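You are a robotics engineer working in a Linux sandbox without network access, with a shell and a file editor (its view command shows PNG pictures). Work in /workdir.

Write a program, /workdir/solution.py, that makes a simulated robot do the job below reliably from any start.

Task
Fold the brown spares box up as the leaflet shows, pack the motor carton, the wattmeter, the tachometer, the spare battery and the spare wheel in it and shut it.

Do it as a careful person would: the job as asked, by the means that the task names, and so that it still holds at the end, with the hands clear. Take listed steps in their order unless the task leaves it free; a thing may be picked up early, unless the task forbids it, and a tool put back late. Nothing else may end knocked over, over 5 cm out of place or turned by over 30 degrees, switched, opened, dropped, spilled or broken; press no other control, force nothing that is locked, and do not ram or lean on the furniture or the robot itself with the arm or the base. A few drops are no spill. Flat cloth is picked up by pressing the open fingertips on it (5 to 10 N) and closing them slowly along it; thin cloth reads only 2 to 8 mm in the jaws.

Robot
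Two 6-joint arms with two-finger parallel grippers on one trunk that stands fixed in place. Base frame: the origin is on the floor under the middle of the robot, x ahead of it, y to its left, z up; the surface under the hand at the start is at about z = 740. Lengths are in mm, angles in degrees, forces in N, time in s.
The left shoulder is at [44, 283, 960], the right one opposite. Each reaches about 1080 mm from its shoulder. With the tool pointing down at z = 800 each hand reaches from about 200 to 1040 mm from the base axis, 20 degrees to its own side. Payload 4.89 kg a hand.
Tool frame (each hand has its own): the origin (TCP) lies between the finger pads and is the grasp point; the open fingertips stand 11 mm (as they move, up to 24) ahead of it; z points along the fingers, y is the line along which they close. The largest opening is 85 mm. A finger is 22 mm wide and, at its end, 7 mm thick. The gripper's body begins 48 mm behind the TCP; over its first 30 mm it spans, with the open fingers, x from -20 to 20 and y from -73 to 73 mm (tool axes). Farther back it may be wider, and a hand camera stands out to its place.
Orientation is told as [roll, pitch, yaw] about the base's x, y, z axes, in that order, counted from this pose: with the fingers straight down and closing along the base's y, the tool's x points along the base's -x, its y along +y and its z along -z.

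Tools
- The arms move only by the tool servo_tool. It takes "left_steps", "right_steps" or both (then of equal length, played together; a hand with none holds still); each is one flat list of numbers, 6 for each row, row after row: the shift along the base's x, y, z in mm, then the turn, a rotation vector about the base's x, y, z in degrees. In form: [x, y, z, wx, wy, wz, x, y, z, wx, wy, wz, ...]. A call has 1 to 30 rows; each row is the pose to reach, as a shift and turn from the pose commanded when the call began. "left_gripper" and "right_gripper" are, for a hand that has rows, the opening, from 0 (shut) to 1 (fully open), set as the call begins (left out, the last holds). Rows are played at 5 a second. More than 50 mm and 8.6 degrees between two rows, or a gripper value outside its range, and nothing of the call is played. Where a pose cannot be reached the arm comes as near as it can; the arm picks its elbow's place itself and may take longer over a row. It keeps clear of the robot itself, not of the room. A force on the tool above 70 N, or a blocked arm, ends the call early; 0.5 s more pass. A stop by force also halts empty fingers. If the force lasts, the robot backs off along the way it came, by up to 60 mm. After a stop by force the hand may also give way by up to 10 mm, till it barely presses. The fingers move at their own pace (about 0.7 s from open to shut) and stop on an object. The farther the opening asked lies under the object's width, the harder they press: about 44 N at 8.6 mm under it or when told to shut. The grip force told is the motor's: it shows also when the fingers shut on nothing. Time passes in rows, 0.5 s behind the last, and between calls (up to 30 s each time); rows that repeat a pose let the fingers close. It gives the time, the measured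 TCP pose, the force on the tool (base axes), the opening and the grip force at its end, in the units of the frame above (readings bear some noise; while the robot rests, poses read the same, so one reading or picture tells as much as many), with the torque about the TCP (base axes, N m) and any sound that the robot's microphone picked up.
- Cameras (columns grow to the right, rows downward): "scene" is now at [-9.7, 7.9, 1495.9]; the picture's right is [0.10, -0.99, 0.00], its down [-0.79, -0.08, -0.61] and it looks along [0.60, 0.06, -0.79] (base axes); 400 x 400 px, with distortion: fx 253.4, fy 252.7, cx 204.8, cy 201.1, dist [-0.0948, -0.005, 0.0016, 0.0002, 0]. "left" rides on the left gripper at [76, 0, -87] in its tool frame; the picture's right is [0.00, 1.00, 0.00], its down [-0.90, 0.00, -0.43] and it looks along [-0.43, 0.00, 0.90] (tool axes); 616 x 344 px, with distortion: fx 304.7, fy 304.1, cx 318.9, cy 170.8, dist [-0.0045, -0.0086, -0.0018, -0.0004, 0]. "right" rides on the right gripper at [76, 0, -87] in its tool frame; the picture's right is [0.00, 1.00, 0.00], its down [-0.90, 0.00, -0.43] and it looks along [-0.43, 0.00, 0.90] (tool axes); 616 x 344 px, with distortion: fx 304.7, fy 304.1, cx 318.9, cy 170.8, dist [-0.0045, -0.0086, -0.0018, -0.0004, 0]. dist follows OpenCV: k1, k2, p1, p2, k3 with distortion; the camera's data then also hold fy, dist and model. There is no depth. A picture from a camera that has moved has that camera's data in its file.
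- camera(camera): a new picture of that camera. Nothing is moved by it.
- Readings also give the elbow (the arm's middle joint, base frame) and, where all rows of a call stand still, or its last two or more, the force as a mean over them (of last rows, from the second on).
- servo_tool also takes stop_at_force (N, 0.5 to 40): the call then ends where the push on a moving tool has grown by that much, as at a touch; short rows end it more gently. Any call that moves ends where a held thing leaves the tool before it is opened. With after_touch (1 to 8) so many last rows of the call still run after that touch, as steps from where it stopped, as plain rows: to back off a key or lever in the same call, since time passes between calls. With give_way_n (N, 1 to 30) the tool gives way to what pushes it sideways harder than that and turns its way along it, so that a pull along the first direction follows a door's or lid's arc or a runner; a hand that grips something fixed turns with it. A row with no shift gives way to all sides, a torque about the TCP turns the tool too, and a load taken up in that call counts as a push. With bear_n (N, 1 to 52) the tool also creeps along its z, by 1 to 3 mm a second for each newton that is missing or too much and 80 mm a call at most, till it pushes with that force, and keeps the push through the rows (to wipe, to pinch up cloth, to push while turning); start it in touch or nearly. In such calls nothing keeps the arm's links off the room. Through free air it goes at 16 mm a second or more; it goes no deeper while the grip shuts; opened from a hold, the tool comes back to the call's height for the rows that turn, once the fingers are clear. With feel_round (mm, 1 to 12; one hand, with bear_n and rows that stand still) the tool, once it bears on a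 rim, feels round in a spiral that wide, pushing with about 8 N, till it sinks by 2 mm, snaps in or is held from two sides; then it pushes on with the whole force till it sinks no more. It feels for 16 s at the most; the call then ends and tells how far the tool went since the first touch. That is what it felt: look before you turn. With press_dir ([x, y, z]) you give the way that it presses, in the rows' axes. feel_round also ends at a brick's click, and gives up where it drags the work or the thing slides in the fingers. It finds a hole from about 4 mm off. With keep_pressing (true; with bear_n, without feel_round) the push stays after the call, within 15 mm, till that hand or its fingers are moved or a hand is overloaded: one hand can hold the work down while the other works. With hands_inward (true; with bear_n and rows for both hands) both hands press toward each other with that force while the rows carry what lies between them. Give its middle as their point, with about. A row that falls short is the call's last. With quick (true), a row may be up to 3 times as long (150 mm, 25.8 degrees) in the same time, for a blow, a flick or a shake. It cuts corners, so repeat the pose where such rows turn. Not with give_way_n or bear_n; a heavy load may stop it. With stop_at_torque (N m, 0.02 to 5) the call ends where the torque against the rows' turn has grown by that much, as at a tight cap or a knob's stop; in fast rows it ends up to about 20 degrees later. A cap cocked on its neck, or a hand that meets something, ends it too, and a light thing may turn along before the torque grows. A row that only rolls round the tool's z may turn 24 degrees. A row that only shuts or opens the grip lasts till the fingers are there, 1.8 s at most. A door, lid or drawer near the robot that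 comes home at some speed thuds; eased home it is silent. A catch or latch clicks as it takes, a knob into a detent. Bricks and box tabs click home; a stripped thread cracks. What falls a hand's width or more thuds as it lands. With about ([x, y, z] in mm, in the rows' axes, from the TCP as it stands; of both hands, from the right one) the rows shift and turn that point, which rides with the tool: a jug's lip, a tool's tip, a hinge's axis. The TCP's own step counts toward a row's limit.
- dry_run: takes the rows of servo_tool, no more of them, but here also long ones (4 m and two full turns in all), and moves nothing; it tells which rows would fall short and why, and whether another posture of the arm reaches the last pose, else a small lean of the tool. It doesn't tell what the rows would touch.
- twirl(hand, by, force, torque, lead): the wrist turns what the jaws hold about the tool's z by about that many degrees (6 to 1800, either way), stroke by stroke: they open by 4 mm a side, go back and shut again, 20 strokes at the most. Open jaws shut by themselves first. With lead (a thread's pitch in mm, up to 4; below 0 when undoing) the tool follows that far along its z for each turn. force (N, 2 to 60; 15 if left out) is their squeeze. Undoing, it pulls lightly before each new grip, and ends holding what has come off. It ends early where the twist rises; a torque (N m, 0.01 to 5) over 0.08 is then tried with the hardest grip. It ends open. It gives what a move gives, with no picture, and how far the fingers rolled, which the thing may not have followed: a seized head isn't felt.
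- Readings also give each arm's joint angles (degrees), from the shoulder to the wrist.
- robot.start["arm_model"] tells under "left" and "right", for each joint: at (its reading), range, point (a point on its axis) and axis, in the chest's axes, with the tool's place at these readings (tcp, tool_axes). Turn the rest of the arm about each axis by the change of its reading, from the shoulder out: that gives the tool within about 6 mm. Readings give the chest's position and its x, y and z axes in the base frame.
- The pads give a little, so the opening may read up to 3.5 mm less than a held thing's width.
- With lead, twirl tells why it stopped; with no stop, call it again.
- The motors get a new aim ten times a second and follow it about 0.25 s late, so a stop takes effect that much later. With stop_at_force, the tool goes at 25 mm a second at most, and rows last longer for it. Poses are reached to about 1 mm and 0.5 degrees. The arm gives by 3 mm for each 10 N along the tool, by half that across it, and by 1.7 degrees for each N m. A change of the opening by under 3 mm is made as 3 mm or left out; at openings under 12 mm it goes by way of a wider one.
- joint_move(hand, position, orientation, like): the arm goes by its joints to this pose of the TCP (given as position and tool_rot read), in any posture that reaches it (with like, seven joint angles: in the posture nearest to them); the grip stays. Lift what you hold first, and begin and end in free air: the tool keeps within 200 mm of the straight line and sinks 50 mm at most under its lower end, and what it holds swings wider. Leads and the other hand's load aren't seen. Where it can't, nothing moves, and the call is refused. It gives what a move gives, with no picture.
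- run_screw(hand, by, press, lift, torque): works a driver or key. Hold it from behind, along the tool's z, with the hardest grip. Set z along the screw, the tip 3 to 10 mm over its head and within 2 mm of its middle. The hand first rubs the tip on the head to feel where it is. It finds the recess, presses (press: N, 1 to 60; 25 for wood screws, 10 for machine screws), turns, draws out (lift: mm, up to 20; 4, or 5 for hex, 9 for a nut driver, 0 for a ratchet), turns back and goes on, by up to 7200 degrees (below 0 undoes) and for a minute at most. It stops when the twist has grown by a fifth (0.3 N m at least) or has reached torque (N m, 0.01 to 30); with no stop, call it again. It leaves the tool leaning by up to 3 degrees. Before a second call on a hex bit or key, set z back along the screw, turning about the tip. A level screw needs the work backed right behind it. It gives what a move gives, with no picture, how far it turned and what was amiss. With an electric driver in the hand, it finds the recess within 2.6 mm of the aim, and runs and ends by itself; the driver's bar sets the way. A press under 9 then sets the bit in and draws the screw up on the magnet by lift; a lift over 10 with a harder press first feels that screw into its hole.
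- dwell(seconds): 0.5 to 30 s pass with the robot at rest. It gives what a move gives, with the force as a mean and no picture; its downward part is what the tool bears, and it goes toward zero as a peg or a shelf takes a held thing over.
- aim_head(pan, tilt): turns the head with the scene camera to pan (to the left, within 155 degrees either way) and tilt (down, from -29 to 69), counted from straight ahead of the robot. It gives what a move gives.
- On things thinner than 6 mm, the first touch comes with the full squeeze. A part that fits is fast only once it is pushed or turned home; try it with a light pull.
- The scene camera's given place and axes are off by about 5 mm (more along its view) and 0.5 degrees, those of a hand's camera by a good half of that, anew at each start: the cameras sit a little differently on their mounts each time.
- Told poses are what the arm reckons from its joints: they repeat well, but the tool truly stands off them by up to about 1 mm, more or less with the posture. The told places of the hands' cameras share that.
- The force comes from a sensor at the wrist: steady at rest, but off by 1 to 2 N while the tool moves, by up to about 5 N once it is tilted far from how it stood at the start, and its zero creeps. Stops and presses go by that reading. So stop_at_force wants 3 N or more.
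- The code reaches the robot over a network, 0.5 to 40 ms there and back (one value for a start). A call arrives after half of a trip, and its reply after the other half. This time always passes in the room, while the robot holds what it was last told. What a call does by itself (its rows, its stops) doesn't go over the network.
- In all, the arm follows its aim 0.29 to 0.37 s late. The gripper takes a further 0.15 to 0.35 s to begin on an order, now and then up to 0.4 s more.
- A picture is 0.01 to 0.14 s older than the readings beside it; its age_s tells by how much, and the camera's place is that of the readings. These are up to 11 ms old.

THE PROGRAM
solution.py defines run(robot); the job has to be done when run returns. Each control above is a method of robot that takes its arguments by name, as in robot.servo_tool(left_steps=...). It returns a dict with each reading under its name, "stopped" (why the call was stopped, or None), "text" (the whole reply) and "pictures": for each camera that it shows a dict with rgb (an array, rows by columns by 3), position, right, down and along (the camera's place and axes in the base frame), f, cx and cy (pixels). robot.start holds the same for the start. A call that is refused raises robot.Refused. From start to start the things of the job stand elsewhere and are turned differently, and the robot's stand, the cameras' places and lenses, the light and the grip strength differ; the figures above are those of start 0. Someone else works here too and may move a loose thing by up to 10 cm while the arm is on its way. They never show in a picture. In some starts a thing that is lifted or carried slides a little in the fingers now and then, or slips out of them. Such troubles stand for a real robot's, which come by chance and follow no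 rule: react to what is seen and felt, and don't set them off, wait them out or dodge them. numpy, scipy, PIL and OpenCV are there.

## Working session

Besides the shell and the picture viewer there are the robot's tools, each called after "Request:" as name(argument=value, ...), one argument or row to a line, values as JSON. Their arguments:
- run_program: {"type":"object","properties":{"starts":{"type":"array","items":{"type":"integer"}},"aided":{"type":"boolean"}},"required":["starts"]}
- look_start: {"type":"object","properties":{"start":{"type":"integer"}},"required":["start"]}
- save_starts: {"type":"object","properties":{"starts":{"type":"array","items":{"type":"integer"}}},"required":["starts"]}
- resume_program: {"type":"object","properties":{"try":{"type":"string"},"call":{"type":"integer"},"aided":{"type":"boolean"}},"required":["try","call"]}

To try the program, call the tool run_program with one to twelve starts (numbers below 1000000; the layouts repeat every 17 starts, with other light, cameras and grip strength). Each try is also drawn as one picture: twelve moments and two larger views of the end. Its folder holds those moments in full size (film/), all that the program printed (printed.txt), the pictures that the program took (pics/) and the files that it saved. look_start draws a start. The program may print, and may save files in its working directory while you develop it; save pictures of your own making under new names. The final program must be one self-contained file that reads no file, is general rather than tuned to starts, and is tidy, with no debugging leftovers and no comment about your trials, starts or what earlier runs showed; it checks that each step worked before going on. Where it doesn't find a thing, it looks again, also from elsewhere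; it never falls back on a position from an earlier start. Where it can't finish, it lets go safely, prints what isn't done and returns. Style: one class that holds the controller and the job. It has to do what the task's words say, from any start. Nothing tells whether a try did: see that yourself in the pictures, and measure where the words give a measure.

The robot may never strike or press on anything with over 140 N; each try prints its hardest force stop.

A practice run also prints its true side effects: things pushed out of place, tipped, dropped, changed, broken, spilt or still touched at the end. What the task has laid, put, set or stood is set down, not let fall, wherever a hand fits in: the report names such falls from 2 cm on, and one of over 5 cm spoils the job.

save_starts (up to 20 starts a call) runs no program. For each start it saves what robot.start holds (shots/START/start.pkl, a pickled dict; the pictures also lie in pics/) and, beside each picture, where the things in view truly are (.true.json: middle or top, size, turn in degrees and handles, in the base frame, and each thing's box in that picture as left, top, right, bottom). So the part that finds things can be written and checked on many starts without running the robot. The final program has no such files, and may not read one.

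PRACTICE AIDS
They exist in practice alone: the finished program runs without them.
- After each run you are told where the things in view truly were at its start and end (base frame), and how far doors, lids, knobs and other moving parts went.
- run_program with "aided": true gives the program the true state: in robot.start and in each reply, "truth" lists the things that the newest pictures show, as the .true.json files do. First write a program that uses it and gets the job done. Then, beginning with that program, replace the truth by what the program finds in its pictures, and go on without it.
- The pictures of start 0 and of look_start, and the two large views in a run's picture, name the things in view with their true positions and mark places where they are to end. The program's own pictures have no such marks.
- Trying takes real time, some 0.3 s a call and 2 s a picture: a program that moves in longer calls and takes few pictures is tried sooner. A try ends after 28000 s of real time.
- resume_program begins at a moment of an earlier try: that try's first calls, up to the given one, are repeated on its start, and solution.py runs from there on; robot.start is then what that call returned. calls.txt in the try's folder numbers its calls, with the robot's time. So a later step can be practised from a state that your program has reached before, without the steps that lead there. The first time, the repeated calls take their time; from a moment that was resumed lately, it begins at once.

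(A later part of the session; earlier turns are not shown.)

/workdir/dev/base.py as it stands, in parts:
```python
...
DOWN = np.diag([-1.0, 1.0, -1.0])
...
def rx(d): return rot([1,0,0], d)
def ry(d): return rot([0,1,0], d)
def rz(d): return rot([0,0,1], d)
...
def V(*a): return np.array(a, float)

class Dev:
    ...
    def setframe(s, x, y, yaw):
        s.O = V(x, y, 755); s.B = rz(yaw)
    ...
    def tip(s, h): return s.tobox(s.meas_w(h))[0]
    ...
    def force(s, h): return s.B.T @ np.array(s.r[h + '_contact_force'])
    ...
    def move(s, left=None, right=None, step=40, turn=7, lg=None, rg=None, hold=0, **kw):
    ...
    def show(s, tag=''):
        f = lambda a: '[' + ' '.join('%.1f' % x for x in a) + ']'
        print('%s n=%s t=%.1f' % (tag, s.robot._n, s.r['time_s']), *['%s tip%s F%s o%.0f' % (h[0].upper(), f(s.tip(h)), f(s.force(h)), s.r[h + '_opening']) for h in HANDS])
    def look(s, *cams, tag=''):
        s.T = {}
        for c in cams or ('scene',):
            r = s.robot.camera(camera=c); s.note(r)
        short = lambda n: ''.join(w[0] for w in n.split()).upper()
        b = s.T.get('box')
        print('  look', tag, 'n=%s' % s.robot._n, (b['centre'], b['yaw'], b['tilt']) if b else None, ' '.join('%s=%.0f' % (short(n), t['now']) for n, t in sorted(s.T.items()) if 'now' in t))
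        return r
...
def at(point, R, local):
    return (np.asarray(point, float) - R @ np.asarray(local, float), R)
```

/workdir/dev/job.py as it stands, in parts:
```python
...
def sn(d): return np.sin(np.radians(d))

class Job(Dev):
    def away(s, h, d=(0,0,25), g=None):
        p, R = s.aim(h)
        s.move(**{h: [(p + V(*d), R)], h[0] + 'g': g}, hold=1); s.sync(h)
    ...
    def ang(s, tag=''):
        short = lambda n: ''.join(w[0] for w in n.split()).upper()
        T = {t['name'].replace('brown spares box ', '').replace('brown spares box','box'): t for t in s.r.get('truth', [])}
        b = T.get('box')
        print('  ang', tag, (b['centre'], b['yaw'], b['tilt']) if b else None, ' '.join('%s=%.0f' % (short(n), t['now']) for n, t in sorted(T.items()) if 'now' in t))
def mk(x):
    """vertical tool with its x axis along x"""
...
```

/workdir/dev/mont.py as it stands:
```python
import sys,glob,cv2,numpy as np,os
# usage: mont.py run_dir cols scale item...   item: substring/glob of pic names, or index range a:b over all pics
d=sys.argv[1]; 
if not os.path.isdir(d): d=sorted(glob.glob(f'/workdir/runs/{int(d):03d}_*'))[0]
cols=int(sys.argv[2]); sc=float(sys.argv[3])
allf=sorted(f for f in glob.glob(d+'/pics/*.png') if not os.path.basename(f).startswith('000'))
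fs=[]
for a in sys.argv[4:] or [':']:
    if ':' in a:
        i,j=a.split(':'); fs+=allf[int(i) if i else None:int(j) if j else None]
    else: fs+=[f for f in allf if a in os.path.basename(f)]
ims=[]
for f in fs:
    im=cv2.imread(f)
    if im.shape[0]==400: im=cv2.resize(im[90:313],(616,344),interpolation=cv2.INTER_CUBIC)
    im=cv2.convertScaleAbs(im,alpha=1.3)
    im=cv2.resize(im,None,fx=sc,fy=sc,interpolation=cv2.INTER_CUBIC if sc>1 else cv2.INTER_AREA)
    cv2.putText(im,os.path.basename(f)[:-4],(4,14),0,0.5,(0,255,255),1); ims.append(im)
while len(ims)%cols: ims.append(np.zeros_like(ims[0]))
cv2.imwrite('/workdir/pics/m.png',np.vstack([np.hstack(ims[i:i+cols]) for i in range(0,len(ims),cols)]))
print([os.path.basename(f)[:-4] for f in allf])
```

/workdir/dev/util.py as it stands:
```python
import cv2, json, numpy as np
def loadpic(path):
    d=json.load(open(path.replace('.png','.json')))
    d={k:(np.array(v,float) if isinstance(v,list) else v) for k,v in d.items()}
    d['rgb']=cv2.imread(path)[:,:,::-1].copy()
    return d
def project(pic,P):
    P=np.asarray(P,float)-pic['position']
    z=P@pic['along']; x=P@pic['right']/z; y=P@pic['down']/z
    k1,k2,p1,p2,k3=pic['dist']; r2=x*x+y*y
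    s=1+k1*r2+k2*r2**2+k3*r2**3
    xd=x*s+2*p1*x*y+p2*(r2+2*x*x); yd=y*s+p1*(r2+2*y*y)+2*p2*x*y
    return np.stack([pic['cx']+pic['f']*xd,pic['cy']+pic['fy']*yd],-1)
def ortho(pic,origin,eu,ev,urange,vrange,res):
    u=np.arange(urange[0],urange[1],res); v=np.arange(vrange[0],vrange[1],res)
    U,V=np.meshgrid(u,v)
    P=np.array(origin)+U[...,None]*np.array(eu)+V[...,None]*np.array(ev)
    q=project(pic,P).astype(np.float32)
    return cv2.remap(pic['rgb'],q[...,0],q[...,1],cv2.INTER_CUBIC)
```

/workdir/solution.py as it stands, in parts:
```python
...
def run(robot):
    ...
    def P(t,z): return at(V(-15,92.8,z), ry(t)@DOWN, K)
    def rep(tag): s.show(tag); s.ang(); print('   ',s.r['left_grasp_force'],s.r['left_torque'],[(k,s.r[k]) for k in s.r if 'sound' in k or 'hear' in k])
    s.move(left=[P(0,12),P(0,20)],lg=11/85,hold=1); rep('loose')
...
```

```bash
cd /workdir && cat > dev/e7.py <<'EOF'
def run(robot):
    s = Job(robot); s.setframe(573,-150,-0.6)
    s.look('right')
    K=V(-11,0,0); T=50
    def P(t,z): return at(V(-25,92.6,z), ry(t)@DOWN, K)
    def rep(tag): s.show(tag); s.ang(); print('   ',s.r['left_grasp_force'],s.r['left_torque'],[(k,s.r[k]) for k in s.r if 'sound' in k or 'hear' in k])
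    s.move(left=[P(0,12),P(0,20)],lg=11/85,hold=1)
    s.move(left=[P(T,28)],hold=1)
    s.move(left=[P(T,5)],stop_at_force=8,step=3); rep('touch')
    z=s.tip('left')[2]-11*sn(T); print(z)
    for dz in (10,14,18,22,26):
        s.move(left=[P(T,z-dz)],hold=1); rep('press')
    s.move(left=[P(T,z+8)],hold=1); rep('up')
    s.move(left=[P(T,z+10)],lg=.5,hold=3); rep('open')
    s.away('left',(0,0,90)); s.ang()
EOF
cat dev/base.py dev/job.py dev/e7.py > solution.py
```

```text
(no output)
```

Request:
resume_program(
  try="018_start1",
  call=74,
  aided=true,
)

```text
start 1: the program ran to its end; ended at 185 s after 12 calls; force stops 0; side effects: order box is still touched; picture: runs/023_start1/film.png
truly, at the start (base frame, mm): brown spares box middle [640.0, -114.0, 756.0], turned 179.0 degrees; motor carton middle [733.0, 239.0, 766.0], turned -91.0 degrees; brown spares box inside top [640.0, -115.0, 758.0], turned 179.0 degrees; wattmeter middle [643.0, 240.0, 765.0], turned -91.0 degrees; tachometer middle [553.0, 240.0, 765.0], turned -91.0 degrees; spare battery middle [736.0, 128.0, 766.0], turned -178.0 degrees; spare wheel middle [562.0, 142.0, 763.0], turned -91.0 degrees; brown spares box right side middle [522.0, -113.0, 756.0], turned to 0.0 degrees (shut 90.0, open 0.0); brown spares box right back ear middle [521.0, -235.0, 756.0], turned to 0.0 degrees (shut 90.0, open 0.0); packing board middle [635.0, -155.0, 747.0], turned -91.0 degrees; brown spares box back wall middle [639.0, -237.0, 756.0], turned to -0.0 degrees (shut 90.0, open 0.0); brown spares box right front ear middle [523.0, 10.0, 756.0], turned to -0.0 degrees (shut 90.0, open 0.0); brown spares box front wall middle [641.0, 10.0, 756.0], turned to -0.0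 degrees (shut 90.0, open 0.0); brown spares box right lid wing middle [530.0, -358.0, 756.0], turned to 0.0 degrees (shut 90.0, open 0.0); brown spares box wall top middle [641.0, 39.0, 756.0], turned to -0.0 degrees (shut 90.0, open 0.0); brown spares box left side middle [758.0, -115.0, 756.0], turned to 0.0 degrees (shut 90.0, open 0.0)
truly, at the end (base frame, mm): brown spares box middle [573.0, -150.0, 756.0], turned 179.0 degrees; brown spares box inside top [573.0, -151.0, 758.0], turned 179.0 degrees; spare battery middle [737.0, 128.0, 766.0], turned -178.0 degrees; spare wheel middle [563.0, 142.0, 763.0], turned -91.0 degrees; brown spares box back wall middle [572.0, -273.0, 757.0], turned to 0.3 degrees (shut 90.0, open 0.0); brown spares box left back ear middle [637.0, -247.0, 786.0], turned to 84.2 degrees (shut 90.0, open 0.0); brown spares box right back ear middle [507.0, -246.0, 785.0], turned to 82.8 degrees (shut 90.0, open 0.0); packing board middle [635.0, -156.0, 747.0], turned -91.0 degrees; brown spares box inner wall middle [574.0, -46.0, 814.0], turned to 71.3 degrees (shut 90.0, open 0.0); brown spares box wall top middle [574.0, -21.0, 802.0], turned to 38.0 degrees (shut 90.0, open 0.0); brown spares box right side middle [479.0, -149.0, 783.0], turned to 85.2 degrees (shut 90.0, open 0.0); brown spares box left side middle [667.0, -151.0, 783.0], turned to 84.5 degrees (shut 90.0, open 0.0); brown spares box front wall middle [574.0, -37.0, 778.0], turned to 52.9 degrees (shut 90.0, open 0.0); brown spares box right front ear middle [509.0, -53.0, 785.0], turned to 83.9 degrees (shut 90.0, open 0.0); brown spares box left front ear middle [639.0, -54.0, 786.0], turned to 83.3 degrees (shut 90.0, open 0.0); brown spares box lid middle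 [570.0, -391.0, 757.0], turned to -0.3 degrees (shut 90.0, open 0.0)
truly, parts that move: brown spares box right side turns from 90 (shut) to 0 (open) degrees: 0 at the start, 0 to 85.2 on the way, 85.2 at the end; brown spares box right back ear turns from 90 (shut) to 0 (open) degrees: 0 at the start, 0 to 82.9 on the way, 82.8 at the end; brown spares box back wall turns from 90 (shut) to 0 (open) degrees: -0 at the start, -0 to 0.3 on the way, 0.3 at the end; brown spares box right front ear turns from 90 (shut) to 0 (open) degrees: -0 at the start, -0 to 90 on the way, 83.9 at the end; brown spares box front wall turns from 90 (shut) to 0 (open) degrees: -0 at the start, -0 to 90.5 on the way, 52.9 at the end; brown spares box right lid wing turns from 90 (shut) to 0 (open) degrees: 0 at the start, 0 to 0 on the way, 0 at the end; brown spares box wall top turns from 90 (shut) to 0 (open) degrees: -0 at the start, -0 to 69.7 on the way, 38 at the end; brown spares box left side turns from 90 (shut) to 0 (open) degrees: 0 at the start, 0 to 87.7 on the way, 84.5 at the end
  look  n=2 ([573.0, -150.0, 756.0], 179.0, 0) BW=0 FW=90 IW=122 LBE=84 LFE=90 RBE=83 RFE=90 WT=58
   # ['stopped in row 5 (left hand): the force on the tool changed ']
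touch n=5 t=175.2 L tip[-32.8 92.1 30.2] F[1.5 -5.1 -2.2] o12 R tip[-0.4 -49.9 2.3] F[-2.6 1.9 25.6] o0
  ang  ([573.0, -150.0, 756.0], 179.0, 0) BW=0 FW=90 IW=120 LBE=84 LFE=90 RBE=83 RFE=90 WT=56
    1.8 [0.01, -0.04, -0.03] []
21.786971625122575
press n=6 t=176.3 L tip[-31.5 92.2 25.1] F[-3.7 -3.7 12.9] o12 R tip[-0.4 -49.9 2.4] F[-1.8 1.8 24.3] o0
  ang  ([573.0, -150.0, 756.0], 179.0, 0) BW=0 FW=90 IW=117 LBE=84 LFE=90 RBE=83 RFE=90 WT=60
    0.9 [0.0, -1.11, -0.11] []
press n=7 t=177.4 L tip[-31.0 92.1 22.1] F[-4.9 -3.5 16.2] o11 R tip[-0.4 -49.9 2.4] F[-1.5 1.9 24.0] o0
  ang  ([573.0, -150.0, 756.0], 179.0, 0) BW=0 FW=90 IW=109 LBE=84 LFE=90 RBE=83 RFE=90 WT=69
    0.4 [0.02, -1.57, -0.15] []
press n=8 t=178.4 L tip[-30.5 91.9 19.8] F[-7.3 -1.9 20.9] o11 R tip[-0.3 -49.9 2.4] F[-1.0 1.8 24.0] o0
  ang  ([573.0, -150.0, 756.0], 179.0, 0) BW=0 FW=90 IW=108 LBE=84 LFE=90 RBE=83 RFE=90 WT=70
    0.0 [-0.03, -2.1, -0.06] []
press n=9 t=179.5 L tip[-29.3 91.9 16.9] F[-7.3 -1.4 25.4] o11 R tip[-0.2 -49.9 2.4] F[-0.7 1.6 23.6] o0
  ang  ([573.0, -150.0, 756.0], 179.0, 0) BW=0 FW=90 IW=108 LBE=84 LFE=90 RBE=83 RFE=90 WT=70
    0.3 [-0.02, -2.6, -0.06] []
press n=10 t=180.6 L tip[-28.8 91.6 14.9] F[-8.3 0.6 32.6] o11 R tip[-0.1 -49.9 2.4] F[-0.5 1.5 23.4] o0
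  ang  ([573.0, -150.0, 756.0], 179.0, 0) BW=0 FW=90 IW=108 LBE=84 LFE=90 RBE=83 RFE=90 WT=70
    0.1 [-0.07, -3.08, 0.0] []
up n=11 t=181.6 L tip[-31.6 93.3 37.5] F[3.2 -5.3 -3.1] o12 R tip[-0.2 -50.1 2.4] F[-1.1 0.1 25.1] o0
  ang  ([573.0, -150.0, 756.0], 179.0, 0) BW=0 FW=90 IW=118 LBE=84 LFE=90 RBE=83 RFE=90 WT=59
    2.3 [-0.02, 0.11, 0.02] []
open n=12 t=183.1 L tip[-31.3 94.4 40.9] F[1.0 -1.9 -0.4] o43 R tip[-0.2 -50.0 2.4] F[-1.2 0.3 25.1] o0
  ang  ([573.0, -150.0, 756.0], 179.0, 0) BW=0 FW=87 IW=95 LBE=84 LFE=89 RBE=83 RFE=89 WT=51
    0.3 [0.07, 0.25, -0.1] []
  ang  ([573.0, -150.0, 756.0], 179.0, 0) BW=0 FW=53 IW=71 LBE=84 LS=84 RBE=83 RS=85 WT=38
```

```bash
cd /workdir && tail -8 runs/023_start1/calls.txt; cat > dev/e7.py <<'EOF'
def run(robot):
    s = Job(robot); s.setframe(573,-150,-0.6)
    K=V(-11,0,0); T=50
    def P(t,z): return at(V(-25,92.6,z), ry(t)@DOWN, K)
    def rep(tag): s.show(tag); s.ang(); print('   ',s.r['left_grasp_force'],s.r['left_torque'],[(k,s.r[k]) for k in s.r if 'sound' in k or 'hear' in k])
    s.away('right',(0,0,30))
    R=rx(40)@rz(90)@DOWN
    s.move(right=[(V(0,-20,45),rx(25)@rz(45)@DOWN),(V(0,10,45),R),(V(0,45,30),R)]); rep('view')
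    s.look('right')
    s.move(left=[P(0,12),P(0,20)],lg=11/85,hold=1)
    s.move(left=[P(T,28)],hold=1)
    s.move(left=[P(T,21.8-20)],step=4,hold=1); rep('press')
    s.look('right')
    s.move(left=[P(T,21.8-20)],lg=5/85,hold=3); rep('shut')
    s.look('right')
    s.move(left=[P(T,21.8-26)],lg=0,hold=3); rep('shut')
    s.look('right')
EOF
cat dev/base.py dev/job.py dev/e7.py > solution.py
```

```text
79 176.3 s servo_tool
80 177.4 s servo_tool
81 178.4 s servo_tool
82 179.5 s servo_tool
83 180.6 s servo_tool
84 181.6 s servo_tool
85 183.1 s servo_tool
86 184.6 s servo_tool
```

Request:
resume_program(
  try="018_start1",
  call=74,
  aided=true,
)

```text
start 1: the program ran to its end; ended at 185 s after 11 calls; force stops 0; side effects: order box front is still touched; order box roll is still touched; order box inner is still touched; picture: runs/024_start1/film.png
truly, at the start (base frame, mm): brown spares box middle [640.0, -114.0, 756.0], turned 179.0 degrees; motor carton middle [733.0, 239.0, 766.0], turned -91.0 degrees; brown spares box inside top [640.0, -115.0, 758.0], turned 179.0 degrees; wattmeter middle [643.0, 240.0, 765.0], turned -91.0 degrees; tachometer middle [553.0, 240.0, 765.0], turned -91.0 degrees; spare battery middle [736.0, 128.0, 766.0], turned -178.0 degrees; spare wheel middle [562.0, 142.0, 763.0], turned -91.0 degrees; brown spares box right side middle [522.0, -113.0, 756.0], turned to 0.0 degrees (shut 90.0, open 0.0); brown spares box right back ear middle [521.0, -235.0, 756.0], turned to 0.0 degrees (shut 90.0, open 0.0); packing board middle [635.0, -155.0, 747.0], turned -91.0 degrees; brown spares box back wall middle [639.0, -237.0, 756.0], turned to -0.0 degrees (shut 90.0, open 0.0); brown spares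 box right front ear middle [523.0, 10.0, 756.0], turned to -0.0 degrees (shut 90.0, open 0.0); brown spares box front wall middle [641.0, 10.0, 756.0], turned to -0.0 degrees (shut 90.0, open 0.0); brown spares box right lid wing middle [530.0, -358.0, 756.0], turned to 0.0 degrees (shut 90.0, open 0.0); brown spares box wall top middle [641.0, 39.0, 756.0], turned to -0.0 degrees (shut 90.0, open 0.0); brown spares box left side middle [758.0, -115.0, 756.0], turned to 0.0 degrees (shut 90.0, open 0.0)
truly, at the end (base frame, mm): brown spares box middle [555.0, -150.0, 757.0], turned 178.0 degrees; brown spares box inside top [555.0, -151.0, 758.0], turned 178.0 degrees; brown spares box inner wall middle [557.0, -59.0, 785.0], turned to 108.1 degrees (shut 90.0, open 0.0); brown spares box front wall middle [557.0, -53.0, 783.0], turned to 90.1 degrees (shut 90.0, open 0.0); brown spares box wall top middle [557.0, -56.0, 811.0], turned to 72.1 degrees (shut 90.0, open 0.0); brown spares box left front ear middle [620.0, -58.0, 784.0], turned to 89.6 degrees (shut 90.0, open 0.0); brown spares box right front ear middle [494.0, -54.0, 784.0], turned to 89.6 degrees (shut 90.0, open 0.0); brown spares box left side middle [647.0, -152.0, 784.0], turned to 88.4 degrees (shut 90.0, open 0.0); packing board middle [635.0, -156.0, 747.0], turned -91.0 degrees; brown spares box right side middle [463.0, -147.0, 784.0], turned to 88.4 degrees (shut 90.0, open 0.0); brown spares box left back ear middle [615.0, -247.0, 785.0], turned to 84.0 degrees (shut 90.0, open 0.0); brown spares box back wall middle [551.0, -273.0, 757.0], turned to -0.5 degrees (shut 90.0, open 0.0); brown spares box lid middle [548.0, -391.0, 757.0], turned to -0.0 degrees (shut 90.0, open 0.0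); brown spares box right lid wing middle [440.0, -391.0, 757.0], turned to -0.0 degrees (shut 90.0, open 0.0); spares box leaflet middle [954.0, -128.0, 873.0], turned -84.0 degrees; brown spares box lid flap middle [545.0, -504.0, 757.0], turned to 0.1 degrees (shut 90.0, open 0.0)
truly, parts that move: brown spares box right side turns from 90 (shut) to 0 (open) degrees: 0 at the start, 0 to 88.4 on the way, 88.4 at the end; brown spares box right back ear turns from 90 (shut) to 0 (open) degrees: 0 at the start, 0 to 82.9 on the way, 82.8 at the end; brown spares box back wall turns from 90 (shut) to 0 (open) degrees: -0 at the start, -0.5 to 0.2 on the way, -0.5 at the end; brown spares box right front ear turns from 90 (shut) to 0 (open) degrees: -0 at the start, -0 to 90 on the way, 89.6 at the end; brown spares box front wall turns from 90 (shut) to 0 (open) degrees: -0 at the start, -0 to 90.5 on the way, 90.1 at the end; brown spares box right lid wing turns from 90 (shut) to 0 (open) degrees: 0 at the start, 0 to 0 on the way, -0 at the end; brown spares box wall top turns from 90 (shut) to 0 (open) degrees: -0 at the start, -0 to 72.1 on the way, 72.1 at the end; brown spares box left side turns from 90 (shut) to 0 (open) degrees: 0 at the start, 0 to 88.4 on the way, 88.4 at the end
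view n=3 t=174.1 L tip[-15.4 92.6 8.4] F[0.3 -2.1 1.0] o9 R tip[0.7 44.9 30.4] F[-1.9 -0.8 0.1] o0
  ang  ([572.0, -150.0, 756.0], 179.0, 0) FW=90 IW=119 LBE=84 LS=88 RBE=83 RFE=90 RS=88 WT=60
    7.0 [0.18, 0.13, 0.01] []
  look  n=4 ([572.0, -150.0, 756.0], 179.0, 0) FW=90 IW=119 LBE=84 LFE=90 LS=88 RFE=90 RS=88 WT=60
   # ['stopped in row 8 (left hand): the held thing left the tool; ']
press n=7 t=181.0 L tip[-31.7 92.2 18.3] F[-1.4 1.0 3.7] o11 R tip[0.5 44.7 30.4] F[-1.7 -0.0 0.1] o0
  ang  ([554.0, -149.0, 757.0], 178.0, 0) FW=90 IW=111 LBE=84 LFE=90 LS=88 RFE=90 RS=88 WT=66
    2.2 [-0.05, -0.17, 0.03] []
  look  n=8 ([554.0, -149.0, 757.0], 178.0, 0) FW=90 IW=111 LBE=84 LFE=90 LS=88 RFE=90 RS=88 WT=66
shut n=9 t=183.2 L tip[-31.6 92.4 17.7] F[-5.1 3.1 26.9] o10 R tip[0.1 44.7 30.8] F[-1.8 -0.0 0.2] o0
  ang  ([555.0, -149.0, 756.0], 178.0, 0) FW=90 IW=109 LBE=84 LFE=90 LS=88 RFE=90 RS=88 WT=69
    13.0 [0.03, -0.28, -0.19] []
  look  n=10 ([555.0, -149.0, 756.0], 178.0, 0) FW=90 IW=109 LBE=84 LFE=90 LS=88 RFE=90 RS=88 WT=69
shut n=11 t=184.6 L tip[-31.4 92.8 17.4] F[-9.1 5.0 44.7] o9 R tip[-0.3 44.8 31.0] F[-1.6 -0.4 0.0] o0
  ang  ([555.0, -150.0, 757.0], 178.0, 0) FW=90 IW=108 LBE=84 LFE=90 LS=88 RFE=90 RS=88 WT=72
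    23.1 [0.28, -0.48, -0.5] []
  look  n=12 ([555.0, -150.0, 757.0], 178.0, 0) FW=90 IW=108 LBE=84 LFE=90 LS=88 RFE=90 RS=88 WT=72
```

```bash
cd /workdir && python3 dev/mont.py 24 2 1.3
```

```text
['102_right', '107_right', '109_right', '111_right']
```

View /workdir/pics/m.png

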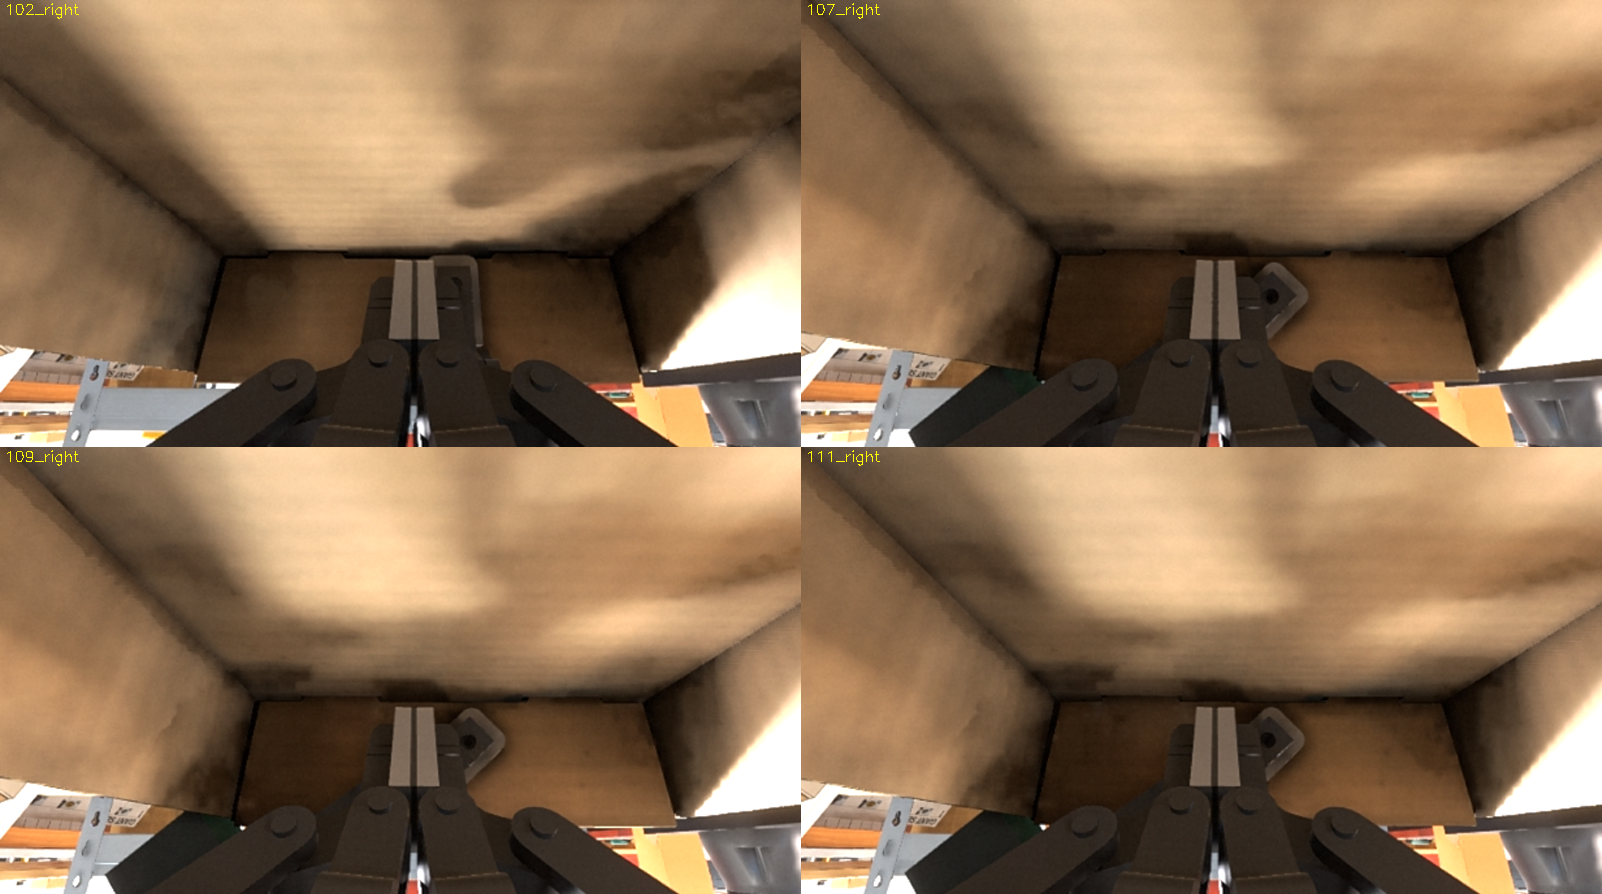

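```bash
cd /workdir && cat > /tmp/z.py <<'EOF'
import sys; sys.path.insert(0,'dev')
from util import *
import glob
def rz(d):
    a=np.radians(d); return np.array([[np.cos(a),-np.sin(a),0],[np.sin(a),np.cos(a),0],[0,0,1]])
rows=[]
for f in ('102','107','109','111'):
    im=cv2.imread(f'runs/024_start1/pics/{f}_right.png')[178:212,160:520]
    im=np.clip((im/255.0)**0.55*330,0,255).astype(np.uint8)
    rows.append(cv2.resize(im,None,fx=4,fy=4,interpolation=cv2.INTER_CUBIC))
B=rz(-0.6)
for f,O in (('runs/014_start1/pics/044_left.png',(572,-150)),('runs/014_start1/pics/049_left.png',(572,-150)),('runs/014_start1/pics/076_left.png',(572,-150))):
    p=loadpic(f)
    o=ortho(p,(O[0],O[1],758),B[:,0],B[:,1],(-100,100),(78,108),200/1440)[:,:1440,::-1]
    rows.append(np.clip((o/255.0)**0.7*300,0,255).astype(np.uint8))
cv2.imwrite('pics/o.png',np.vstack(rows))
EOF
python3 /tmp/z.py
```

```text
(no output)
```

View /workdir/pics/o.png

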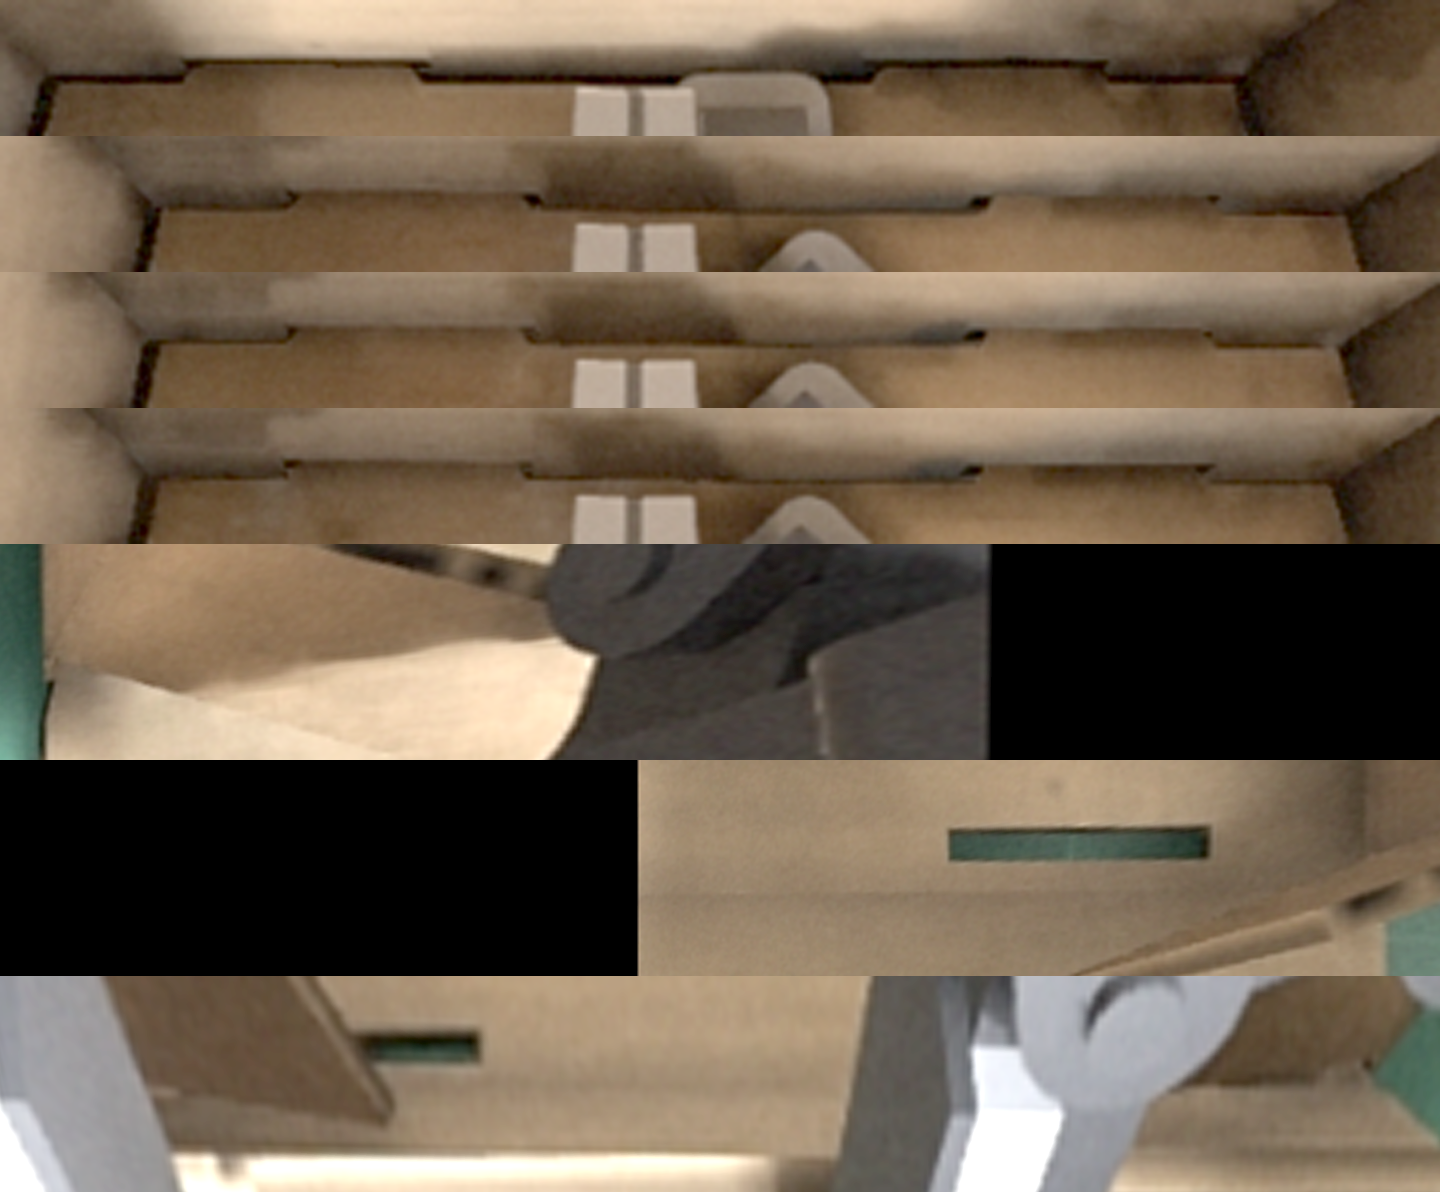

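```bash
cd /workdir && cat > dev/e7.py <<'EOF'
def run(robot):
    s = Job(robot); s.setframe(573,-150,-0.6)
    s.look('right')
    K=V(-11,0,0); T=49
    def P(t,z,v=92.6): return at(V(-45,v,z), ry(t)@DOWN, K)
    def rep(tag): s.show(tag); s.ang(); print('   ',s.r['left_grasp_force'],s.r['left_torque'],[(k,s.r[k]) for k in s.r if 'sound' in k or 'hear' in k])
    s.move(left=[P(0,12),P(0,20)],lg=11/85,hold=1)
    s.move(left=[P(T,28)],hold=1)
    for z in (0,-8,-14,-20,-25):
        s.move(left=[P(T,z)],hold=1,step=4); rep('press')
    s.move(left=[P(T,z)],hold=3,lg=8/85); rep('close')
    s.move(left=[P(T,z)],hold=3,lg=14/85); rep('ease')
    s.move(left=[P(T,z)],hold=3,lg=24/85); rep('ease')
    s.move(left=[P(T,28)],hold=1); rep('up')
    s.move(left=[P(T,30)],lg=.5,hold=3); rep('open')
    s.away('left',(0,0,90)); s.ang()
EOF
cat dev/base.py dev/job.py dev/e7.py > solution.py
```

```text
(no output)
```

Request:
resume_program(
  try="018_start1",
  call=74,
  aided=true,
)

```text
start 1: the program ran to its end; ended at 189 s after 14 calls; force stops 5, the hardest at 84 N; side effects: order box is still touched; picture: runs/025_start1/film.png
truly, at the start (base frame, mm): brown spares box middle [640.0, -114.0, 756.0], turned 179.0 degrees; motor carton middle [733.0, 239.0, 766.0], turned -91.0 degrees; brown spares box inside top [640.0, -115.0, 758.0], turned 179.0 degrees; wattmeter middle [643.0, 240.0, 765.0], turned -91.0 degrees; tachometer middle [553.0, 240.0, 765.0], turned -91.0 degrees; spare battery middle [736.0, 128.0, 766.0], turned -178.0 degrees; spare wheel middle [562.0, 142.0, 763.0], turned -91.0 degrees; brown spares box right side middle [522.0, -113.0, 756.0], turned to 0.0 degrees (shut 90.0, open 0.0); brown spares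 box right back ear middle [521.0, -235.0, 756.0], turned to 0.0 degrees (shut 90.0, open 0.0); packing board middle [635.0, -155.0, 747.0], turned -91.0 degrees; brown spares box back wall middle [639.0, -237.0, 756.0], turned to -0.0 degrees (shut 90.0, open 0.0); brown spares box right front ear middle [523.0, 10.0, 756.0], turned to -0.0 degrees (shut 90.0, open 0.0); brown spares box front wall middle [641.0, 10.0, 756.0], turned to -0.0 degrees (shut 90.0, open 0.0); brown spares box right lid wing middle [530.0, -358.0, 756.0], turned to 0.0 degrees (shut 90.0, open 0.0); brown spares box wall top middle [641.0, 39.0, 756.0], turned to -0.0 degrees (shut 90.0, open 0.0); brown spares box left side middle [758.0, -115.0, 756.0], turned to 0.0 degrees (shut 90.0, open 0.0)
truly, at the end (base frame, mm): brown spares box middle [573.0, -145.0, 756.0], turned 179.0 degrees; brown spares box inside top [573.0, -147.0, 758.0], turned 179.0 degrees; tachometer middle [554.0, 240.0, 765.0], turned -91.0 degrees; spare battery middle [737.0, 128.0, 766.0], turned -178.0 degrees; spare wheel middle [563.0, 142.0, 763.0], turned -91.0 degrees; brown spares box back wall middle [571.0, -268.0, 756.0], turned to 0.0 degrees (shut 90.0, open 0.0); brown spares box left back ear middle [637.0, -242.0, 786.0], turned to 84.0 degrees (shut 90.0, open 0.0); brown spares box right back ear middle [507.0, -241.0, 785.0], turned to 82.7 degrees (shut 90.0, open 0.0); packing board middle [635.0, -156.0, 747.0], turned -91.0 degrees; brown spares box inner wall middle [574.0, -42.0, 813.0], turned to 71.3 degrees (shut 90.0, open 0.0); brown spares box wall top middle [575.0, -17.0, 802.0], turned to 39.7 degrees (shut 90.0, open 0.0); brown spares box left side middle [667.0, -146.0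, 783.0], turned to 84.5 degrees (shut 90.0, open 0.0); brown spares box right side middle [479.0, -144.0, 783.0], turned to 85.3 degrees (shut 90.0, open 0.0); brown spares box right front ear middle [510.0, -48.0, 785.0], turned to 83.9 degrees (shut 90.0, open 0.0); brown spares box front wall middle [574.0, -32.0, 778.0], turned to 52.9 degrees (shut 90.0, open 0.0); brown spares box left front ear middle [639.0, -49.0, 786.0], turned to 83.3 degrees (shut 90.0, open 0.0)
truly, parts that move: brown spares box right side turns from 90 (shut) to 0 (open) degrees: 0 at the start, 0 to 87.8 on the way, 85.3 at the end; brown spares box right back ear turns from 90 (shut) to 0 (open) degrees: 0 at the start, 0 to 82.9 on the way, 82.7 at the end; brown spares box back wall turns from 90 (shut) to 0 (open) degrees: -0 at the start, -0 to 0.2 on the way, 0 at the end; brown spares box right front ear turns from 90 (shut) to 0 (open) degrees: -0 at the start, -0 to 90 on the way, 83.9 at the end; brown spares box front wall turns from 90 (shut) to 0 (open) degrees: -0 at the start, -0 to 90.5 on the way, 52.9 at the end; brown spares box right lid wing turns from 90 (shut) to 0 (open) degrees: 0 at the start, 0 to 0 on the way, 0 at the end; brown spares box wall top turns from 90 (shut) to 0 (open) degrees: -0 at the start, -0 to 69.8 on the way, 39.7 at the end; brown spares box left side turns from 90 (shut) to 0 (open) degrees: 0 at the start, 0 to 87.7 on the way, 84.5 at the end
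.0] o0
  ang  ([573.0, -150.0, 756.0], 179.0, 0) BW=0 FW=90 IW=108 LBE=84 LFE=90 RBE=83 RFE=90 WT=70
    0.6 [-0.11, -3.68, -0.01] []
   # ['stops so far: 1, the hardest at 73 N', 'stopped in row 3 (left hand): the force on the tool passed i']
press n=8 t=179.8 L tip[-45.6 91.6 10.8] F[-6.0 0.1 9.3] o12 R tip[0.1 -50.0 3.2] F[-5.2 0.0 7.3] o0
  ang  ([573.0, -150.0, 756.0], 179.0, 0) BW=0 FW=90 IW=109 LBE=84 LFE=90 RBE=83 RFE=90 WT=68
    1.3 [0.11, -0.61, -0.1] []
   # ['stops so far: 2, the hardest at 80 N', 'stopped in row 9 (left hand): the force on the tool passed i']
press n=9 t=181.9 L tip[-45.2 91.4 10.5] F[-1.6 -0.6 7.9] o12 R tip[0.7 -50.3 3.7] F[-2.3 -0.3 3.4] o0
  ang  ([573.0, -150.0, 756.0], 179.0, 0) BW=0 FW=90 IW=108 LBE=84 LFE=90 RBE=83 RFE=90 WT=70
    2.0 [0.15, -0.22, -0.15] []
   # ['stops so far: 3, the hardest at 84 N', 'stopped in row 3 (left hand): the force on the tool passed i']
close n=10 t=182.9 L tip[-45.1 91.3 10.2] F[-2.7 0.5 6.5] o12 R tip[0.7 -50.2 3.7] F[-2.5 0.3 2.8] o0
  ang  ([573.0, -150.0, 756.0], 179.0, 0) BW=0 FW=90 IW=108 LBE=84 LFE=90 RBE=83 RFE=90 WT=70
    9.0 [0.0, -0.02, -0.16] []
   # ['stops so far: 4, the hardest at 84 N', 'stopped in row 3 (left hand): the force on the tool passed i']
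ease n=11 t=184.0 L tip[-44.6 90.4 9.9] F[-2.7 1.8 6.3] o15 R tip[0.9 -50.1 3.7] F[-2.1 -0.0 2.3] o0
  ang  ([573.0, -150.0, 756.0], 179.0, 0) BW=0 FW=90 IW=107 LBE=84 LFE=90 RBE=83 RFE=90 WT=70
    0.1 [0.01, -0.04, 0.0] []
   # ['stops so far: 5, the hardest at 84 N', 'stopped in row 3 (left hand): the force on the tool passed i']
ease n=12 t=185.1 L tip[-43.0 89.9 8.6] F[-3.1 -0.0 6.5] o25 R tip[0.9 -50.1 3.7] F[-2.0 -1.2 2.2] o0
  ang  ([573.0, -150.0, 756.0], 179.0, 0) BW=0 FW=90 IW=106 LBE=84 LFE=90 RBE=83 RFE=90 WT=69
    0.4 [0.04, -0.21, -0.02] []
   # ['stops so far: 5, the hardest at 84 N']
up n=13 t=186.2 L tip[-47.9 91.5 31.4] F[2.3 -2.3 0.4] o24 R tip[1.4 -50.5 3.6] F[-1.6 -1.9 3.5] o0
  ang  ([573.0, -145.0, 756.0], 179.0, 0) BW=0 FW=88 IW=102 LBE=84 LFE=89 RBE=83 RFE=89 WT=54
    1.1 [0.02, 0.35, -0.06] []
   # ['stops so far: 5, the hardest at 84 N']
open n=14 t=187.6 L tip[-48.0 91.3 33.5] F[1.4 -1.3 0.1] o42 R tip[1.4 -50.5 3.6] F[-0.8 -1.0 2.4] o0
  ang  ([573.0, -145.0, 756.0], 179.0, 0) BW=0 FW=86 IW=90 LBE=84 LFE=89 RBE=83 RFE=89 WT=50
    0.3 [0.06, 0.21, -0.05] []
   # ['stops so far: 5, the hardest at 84 N']
  ang  ([573.0, -145.0, 756.0], 179.0, 0) BW=0 IW=71 LBE=84 LS=84 RBE=83 RFE=84 RS=85 WT=40
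```

```bash
cd /workdir && python3 - <<'EOF'
import re
s=open('dev/job.py').read()
s=s.replace("""' '.join('%s=%.0f' % (short(n), t['now']) for n, t in sorted(T.items()) if 'now' in t))
def mk""","""' '.join(('%s=%.1f' if short(n) in s.fine else '%s=%.0f') % (short(n), t['now']) for n, t in sorted(T.items()) if 'now' in t))
    fine = ('IW','WT','FW','LS','RS')
def mk""")
open('dev/job.py','w').write(s)
EOF
cat > dev/e7.py <<'EOF'
def run(robot):
    s = Job(robot); s.setframe(573,-150,-0.6)
    s.look('right')
    K=V(-11,0,0); T=46
    def P(t,z,v=92.3): return at(V(-30,v,z), ry(t)@DOWN, K)
    def rep(tag): s.show(tag); s.ang(); print('   ',s.r['left_grasp_force'],s.r['left_torque'],[(k,s.r[k]) for k in s.r if 'sound' in k or 'hear' in k])
    s.move(left=[P(0,12),P(0,16)],lg=11/85,hold=1)
    s.move(left=[P(T,18)],hold=1)
    s.move(left=[P(T,18)],hold=4,lg=4/85); rep('pinch')
    for z in (8,0,-6,-12,-17):
        s.move(left=[P(T,z)],hold=1,step=4); rep('press')
        if s.force('left')[2]>50: break
    s.move(left=[P(T,z)],hold=3,lg=14/85); rep('ease')
    s.move(left=[P(T,28)],hold=1); rep('up')
    s.move(left=[P(T,30)],lg=.5,hold=3); rep('open')
    s.away('left',(0,0,90)); s.ang()
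EOF
cat dev/base.py dev/job.py dev/e7.py > solution.py
```

```text
(no output)
```

Request:
resume_program(
  try="018_start1",
  call=74,
  aided=true,
)

```text
start 1: the program ran to its end; ended at 189 s after 13 calls; force stops 0; side effects: order box is still touched; picture: runs/026_start1/film.png
truly, at the start (base frame, mm): brown spares box middle [640.0, -114.0, 756.0], turned 179.0 degrees; motor carton middle [733.0, 239.0, 766.0], turned -91.0 degrees; brown spares box inside top [640.0, -115.0, 758.0], turned 179.0 degrees; wattmeter middle [643.0, 240.0, 765.0], turned -91.0 degrees; tachometer middle [553.0, 240.0, 765.0], turned -91.0 degrees; spare battery middle [736.0, 128.0, 766.0], turned -178.0 degrees; spare wheel middle [562.0, 142.0, 763.0], turned -91.0 degrees; brown spares box right side middle [522.0, -113.0, 756.0], turned to 0.0 degrees (shut 90.0, open 0.0); brown spares box right back ear middle [521.0, -235.0, 756.0], turned to 0.0 degrees (shut 90.0, open 0.0); packing board middle [635.0, -155.0, 747.0], turned -91.0 degrees; brown spares box back wall middle [639.0, -237.0, 756.0], turned to -0.0 degrees (shut 90.0, open 0.0); brown spares box right front ear middle [523.0, 10.0, 756.0], turned to -0.0 degrees (shut 90.0, open 0.0); brown spares box front wall middle [641.0, 10.0, 756.0], turned to -0.0 degrees (shut 90.0, open 0.0); brown spares box right lid wing middle [530.0, -358.0, 756.0], turned to 0.0 degrees (shut 90.0, open 0.0); brown spares box wall top middle [641.0, 39.0, 756.0], turned to -0.0 degrees (shut 90.0, open 0.0); brown spares box left side middle [758.0, -115.0, 756.0], turned to 0.0 degrees (shut 90.0, open 0.0)
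truly, at the end (base frame, mm): brown spares box middle [573.0, -150.0, 756.0], turned 179.0 degrees; brown spares box inside top [573.0, -152.0, 758.0], turned 179.0 degrees; spare battery middle [737.0, 128.0, 766.0], turned -178.0 degrees; spare wheel middle [563.0, 142.0, 763.0], turned -91.0 degrees; brown spares box back wall middle [572.0, -273.0, 756.0], turned to 0.2 degrees (shut 90.0, open 0.0); brown spares box left back ear middle [635.0, -247.0, 783.0], turned to 84.2 degrees (shut 90.0, open 0.0); brown spares box right back ear middle [509.0, -246.0, 783.0], turned to 82.8 degrees (shut 90.0, open 0.0); packing board middle [635.0, -156.0, 747.0], turned -91.0 degrees; brown spares box wall top middle [574.0, -57.0, 810.0], turned to 86.9 degrees (shut 90.0, open 0.0); brown spares box left side middle [665.0, -151.0, 783.0], turned to 89.2 degrees (shut 90.0, open 0.0); brown spares box right side middle [481.0, -149.0, 783.0], turned to 89.2 degrees (shut 90.0, open 0.0); brown spares box inner wall middle [574.0, -60.0, 784.0], turned to 92.3 degrees (shut 90.0, open 0.0); brown spares box front wall middle [574.0, -53.0, 783.0], turned to 89.5 degrees (shut 90.0, open 0.0); brown spares box right front ear middle [512.0, -56.0, 783.0], turned to 89.6 degrees (shut 90.0, open 0.0); brown spares box lid middle [570.0, -391.0, 757.0], turned to -0.2 degrees (shut 90.0, open 0.0); brown spares box right lid wing middle [463.0, -394.0, 757.0], turned to -0.0 degrees (shut 90.0, open 0.0)
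truly, parts that move: brown spares box right side turns from 90 (shut) to 0 (open) degrees: 0 at the start, 0 to 89.2 on the way, 89.2 at the end; brown spares box right back ear turns from 90 (shut) to 0 (open) degrees: 0 at the start, 0 to 82.9 on the way, 82.8 at the end; brown spares box back wall turns from 90 (shut) to 0 (open) degrees: -0 at the start, -0 to 0.2 on the way, 0.2 at the end; brown spares box right front ear turns from 90 (shut) to 0 (open) degrees: -0 at the start, -0 to 90.1 on the way, 89.6 at the end; brown spares box front wall turns from 90 (shut) to 0 (open) degrees: -0 at the start, -0 to 90.5 on the way, 89.5 at the end; brown spares box right lid wing turns from 90 (shut) to 0 (open) degrees: 0 at the start, 0 to 0 on the way, -0 at the end; brown spares box wall top turns from 90 (shut) to 0 (open) degrees: -0 at the start, -0 to 88 on the way, 86.9 at the end; brown spares box left side turns from 90 (shut) to 0 (open) degrees: 0 at the start, 0 to 89.2 on the way, 89.2 at the end
  look  n=2 ([573.0, -150.0, 756.0], 179.0, 0) BW=0 FW=90 IW=122 LBE=84 LFE=90 RBE=83 RFE=90 WT=58
pinch n=5 t=175.6 L tip[-38.9 92.3 25.0] F[0.6 -4.5 -1.0] o9 R tip[-0.5 -50.0 2.3] F[-2.8 1.1 25.7] o0
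  ang  ([573.0, -150.0, 756.0], 179.0, 0) BW=0 FW=90.5 IW=120.7 LBE=84 LFE=90 RBE=83 RFE=90 WT=58.7
    16.1 [0.06, 0.11, 0.05] []
press n=6 t=177.1 L tip[-38.6 92.3 24.5] F[-3.8 -2.4 24.2] o9 R tip[-0.5 -50.0 2.4] F[-1.9 1.1 24.4] o0
  ang  ([573.0, -150.0, 756.0], 179.0, 0) BW=0 FW=90.5 IW=119.3 LBE=84 LFE=90 RBE=83 RFE=90 WT=60.2
    16.4 [0.05, 0.39, -0.02] []
press n=7 t=179.0 L tip[-37.3 92.3 17.9] F[-4.7 -1.2 30.2] o9 R tip[-0.4 -50.1 2.4] F[-1.5 1.3 24.3] o0
  ang  ([573.0, -150.0, 756.0], 179.0, 0) BW=0 FW=90.2 IW=114.5 LBE=84 LFE=90 RBE=83 RFE=90 WT=65.3
    13.9 [0.17, -0.52, -0.27] []
   # ['heard: click, click']
press n=8 t=180.2 L tip[-36.6 92.4 14.0] F[-6.4 0.1 36.5] o10 R tip[-0.3 -50.1 2.4] F[-0.8 1.3 23.1] o0
  ang  ([573.0, -150.0, 756.0], 179.0, 0) BW=0 FW=89.9 IW=98.8 LBE=84 LFE=90 RBE=83 RFE=90 WT=81.6
    13.9 [0.13, -1.1, -0.06] [('heard', 'click, click')]
press n=9 t=181.5 L tip[-35.4 92.3 11.3] F[-9.8 2.5 47.4] o10 R tip[-0.3 -50.2 2.4] F[0.8 0.2 24.9] o0
  ang  ([573.0, -150.0, 756.0], 179.0, 0) BW=0 FW=90.0 IW=96.8 LBE=84 LFE=90 RBE=83 RFE=90 WT=83.7
    14.2 [0.12, -1.9, -0.04] []
press n=10 t=182.8 L tip[-35.1 92.2 10.7] F[-11.4 3.7 59.2] o10 R tip[-0.1 -50.2 2.4] F[2.1 0.1 24.0] o0
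  ang  ([573.0, -150.0, 756.0], 179.0, 0) BW=0 FW=90.0 IW=94.7 LBE=84 LFE=90 RBE=83 RFE=90 WT=85.8
    13.9 [0.1, -2.19, -0.01] []
ease n=11 t=184.4 L tip[-34.4 90.7 9.6] F[-12.0 1.0 55.7] o16 R tip[-0.1 -50.2 2.4] F[1.6 0.5 24.2] o0
  ang  ([573.0, -150.0, 756.0], 179.0, 0) BW=0 FW=90.5 IW=92.3 LBE=84 LFE=90 RBE=83 RFE=90 WT=88.0
    2.5 [-0.33, -2.38, 0.04] []
up n=12 t=185.7 L tip[-38.2 93.2 34.9] F[1.6 -0.5 -1.1] o14 R tip[0.1 -50.2 2.3] F[-1.3 0.2 24.9] o0
  ang  ([573.0, -150.0, 756.0], 179.0, 0) BW=0 FW=89.5 IW=92.3 LBE=84 LFE=90 RBE=83 RFE=90 WT=86.9
    0.0 [0.04, 0.2, 0.01] []
open n=13 t=187.2 L tip[-38.5 93.5 37.1] F[1.5 -1.3 -0.6] o43 R tip[0.1 -50.2 2.3] F[-0.8 0.4 24.9] o0
  ang  ([573.0, -150.0, 756.0], 179.0, 0) BW=0 FW=89.5 IW=92.3 LBE=84 LFE=90 RBE=83 RFE=90 WT=86.9
    0.1 [0.1, 0.13, -0.07] []
  ang  ([573.0, -150.0, 756.0], 179.0, 0) BW=0 FW=89.5 IW=92.3 LBE=84 LS=89.2 RBE=83 RS=89.2 WT=86.9
```

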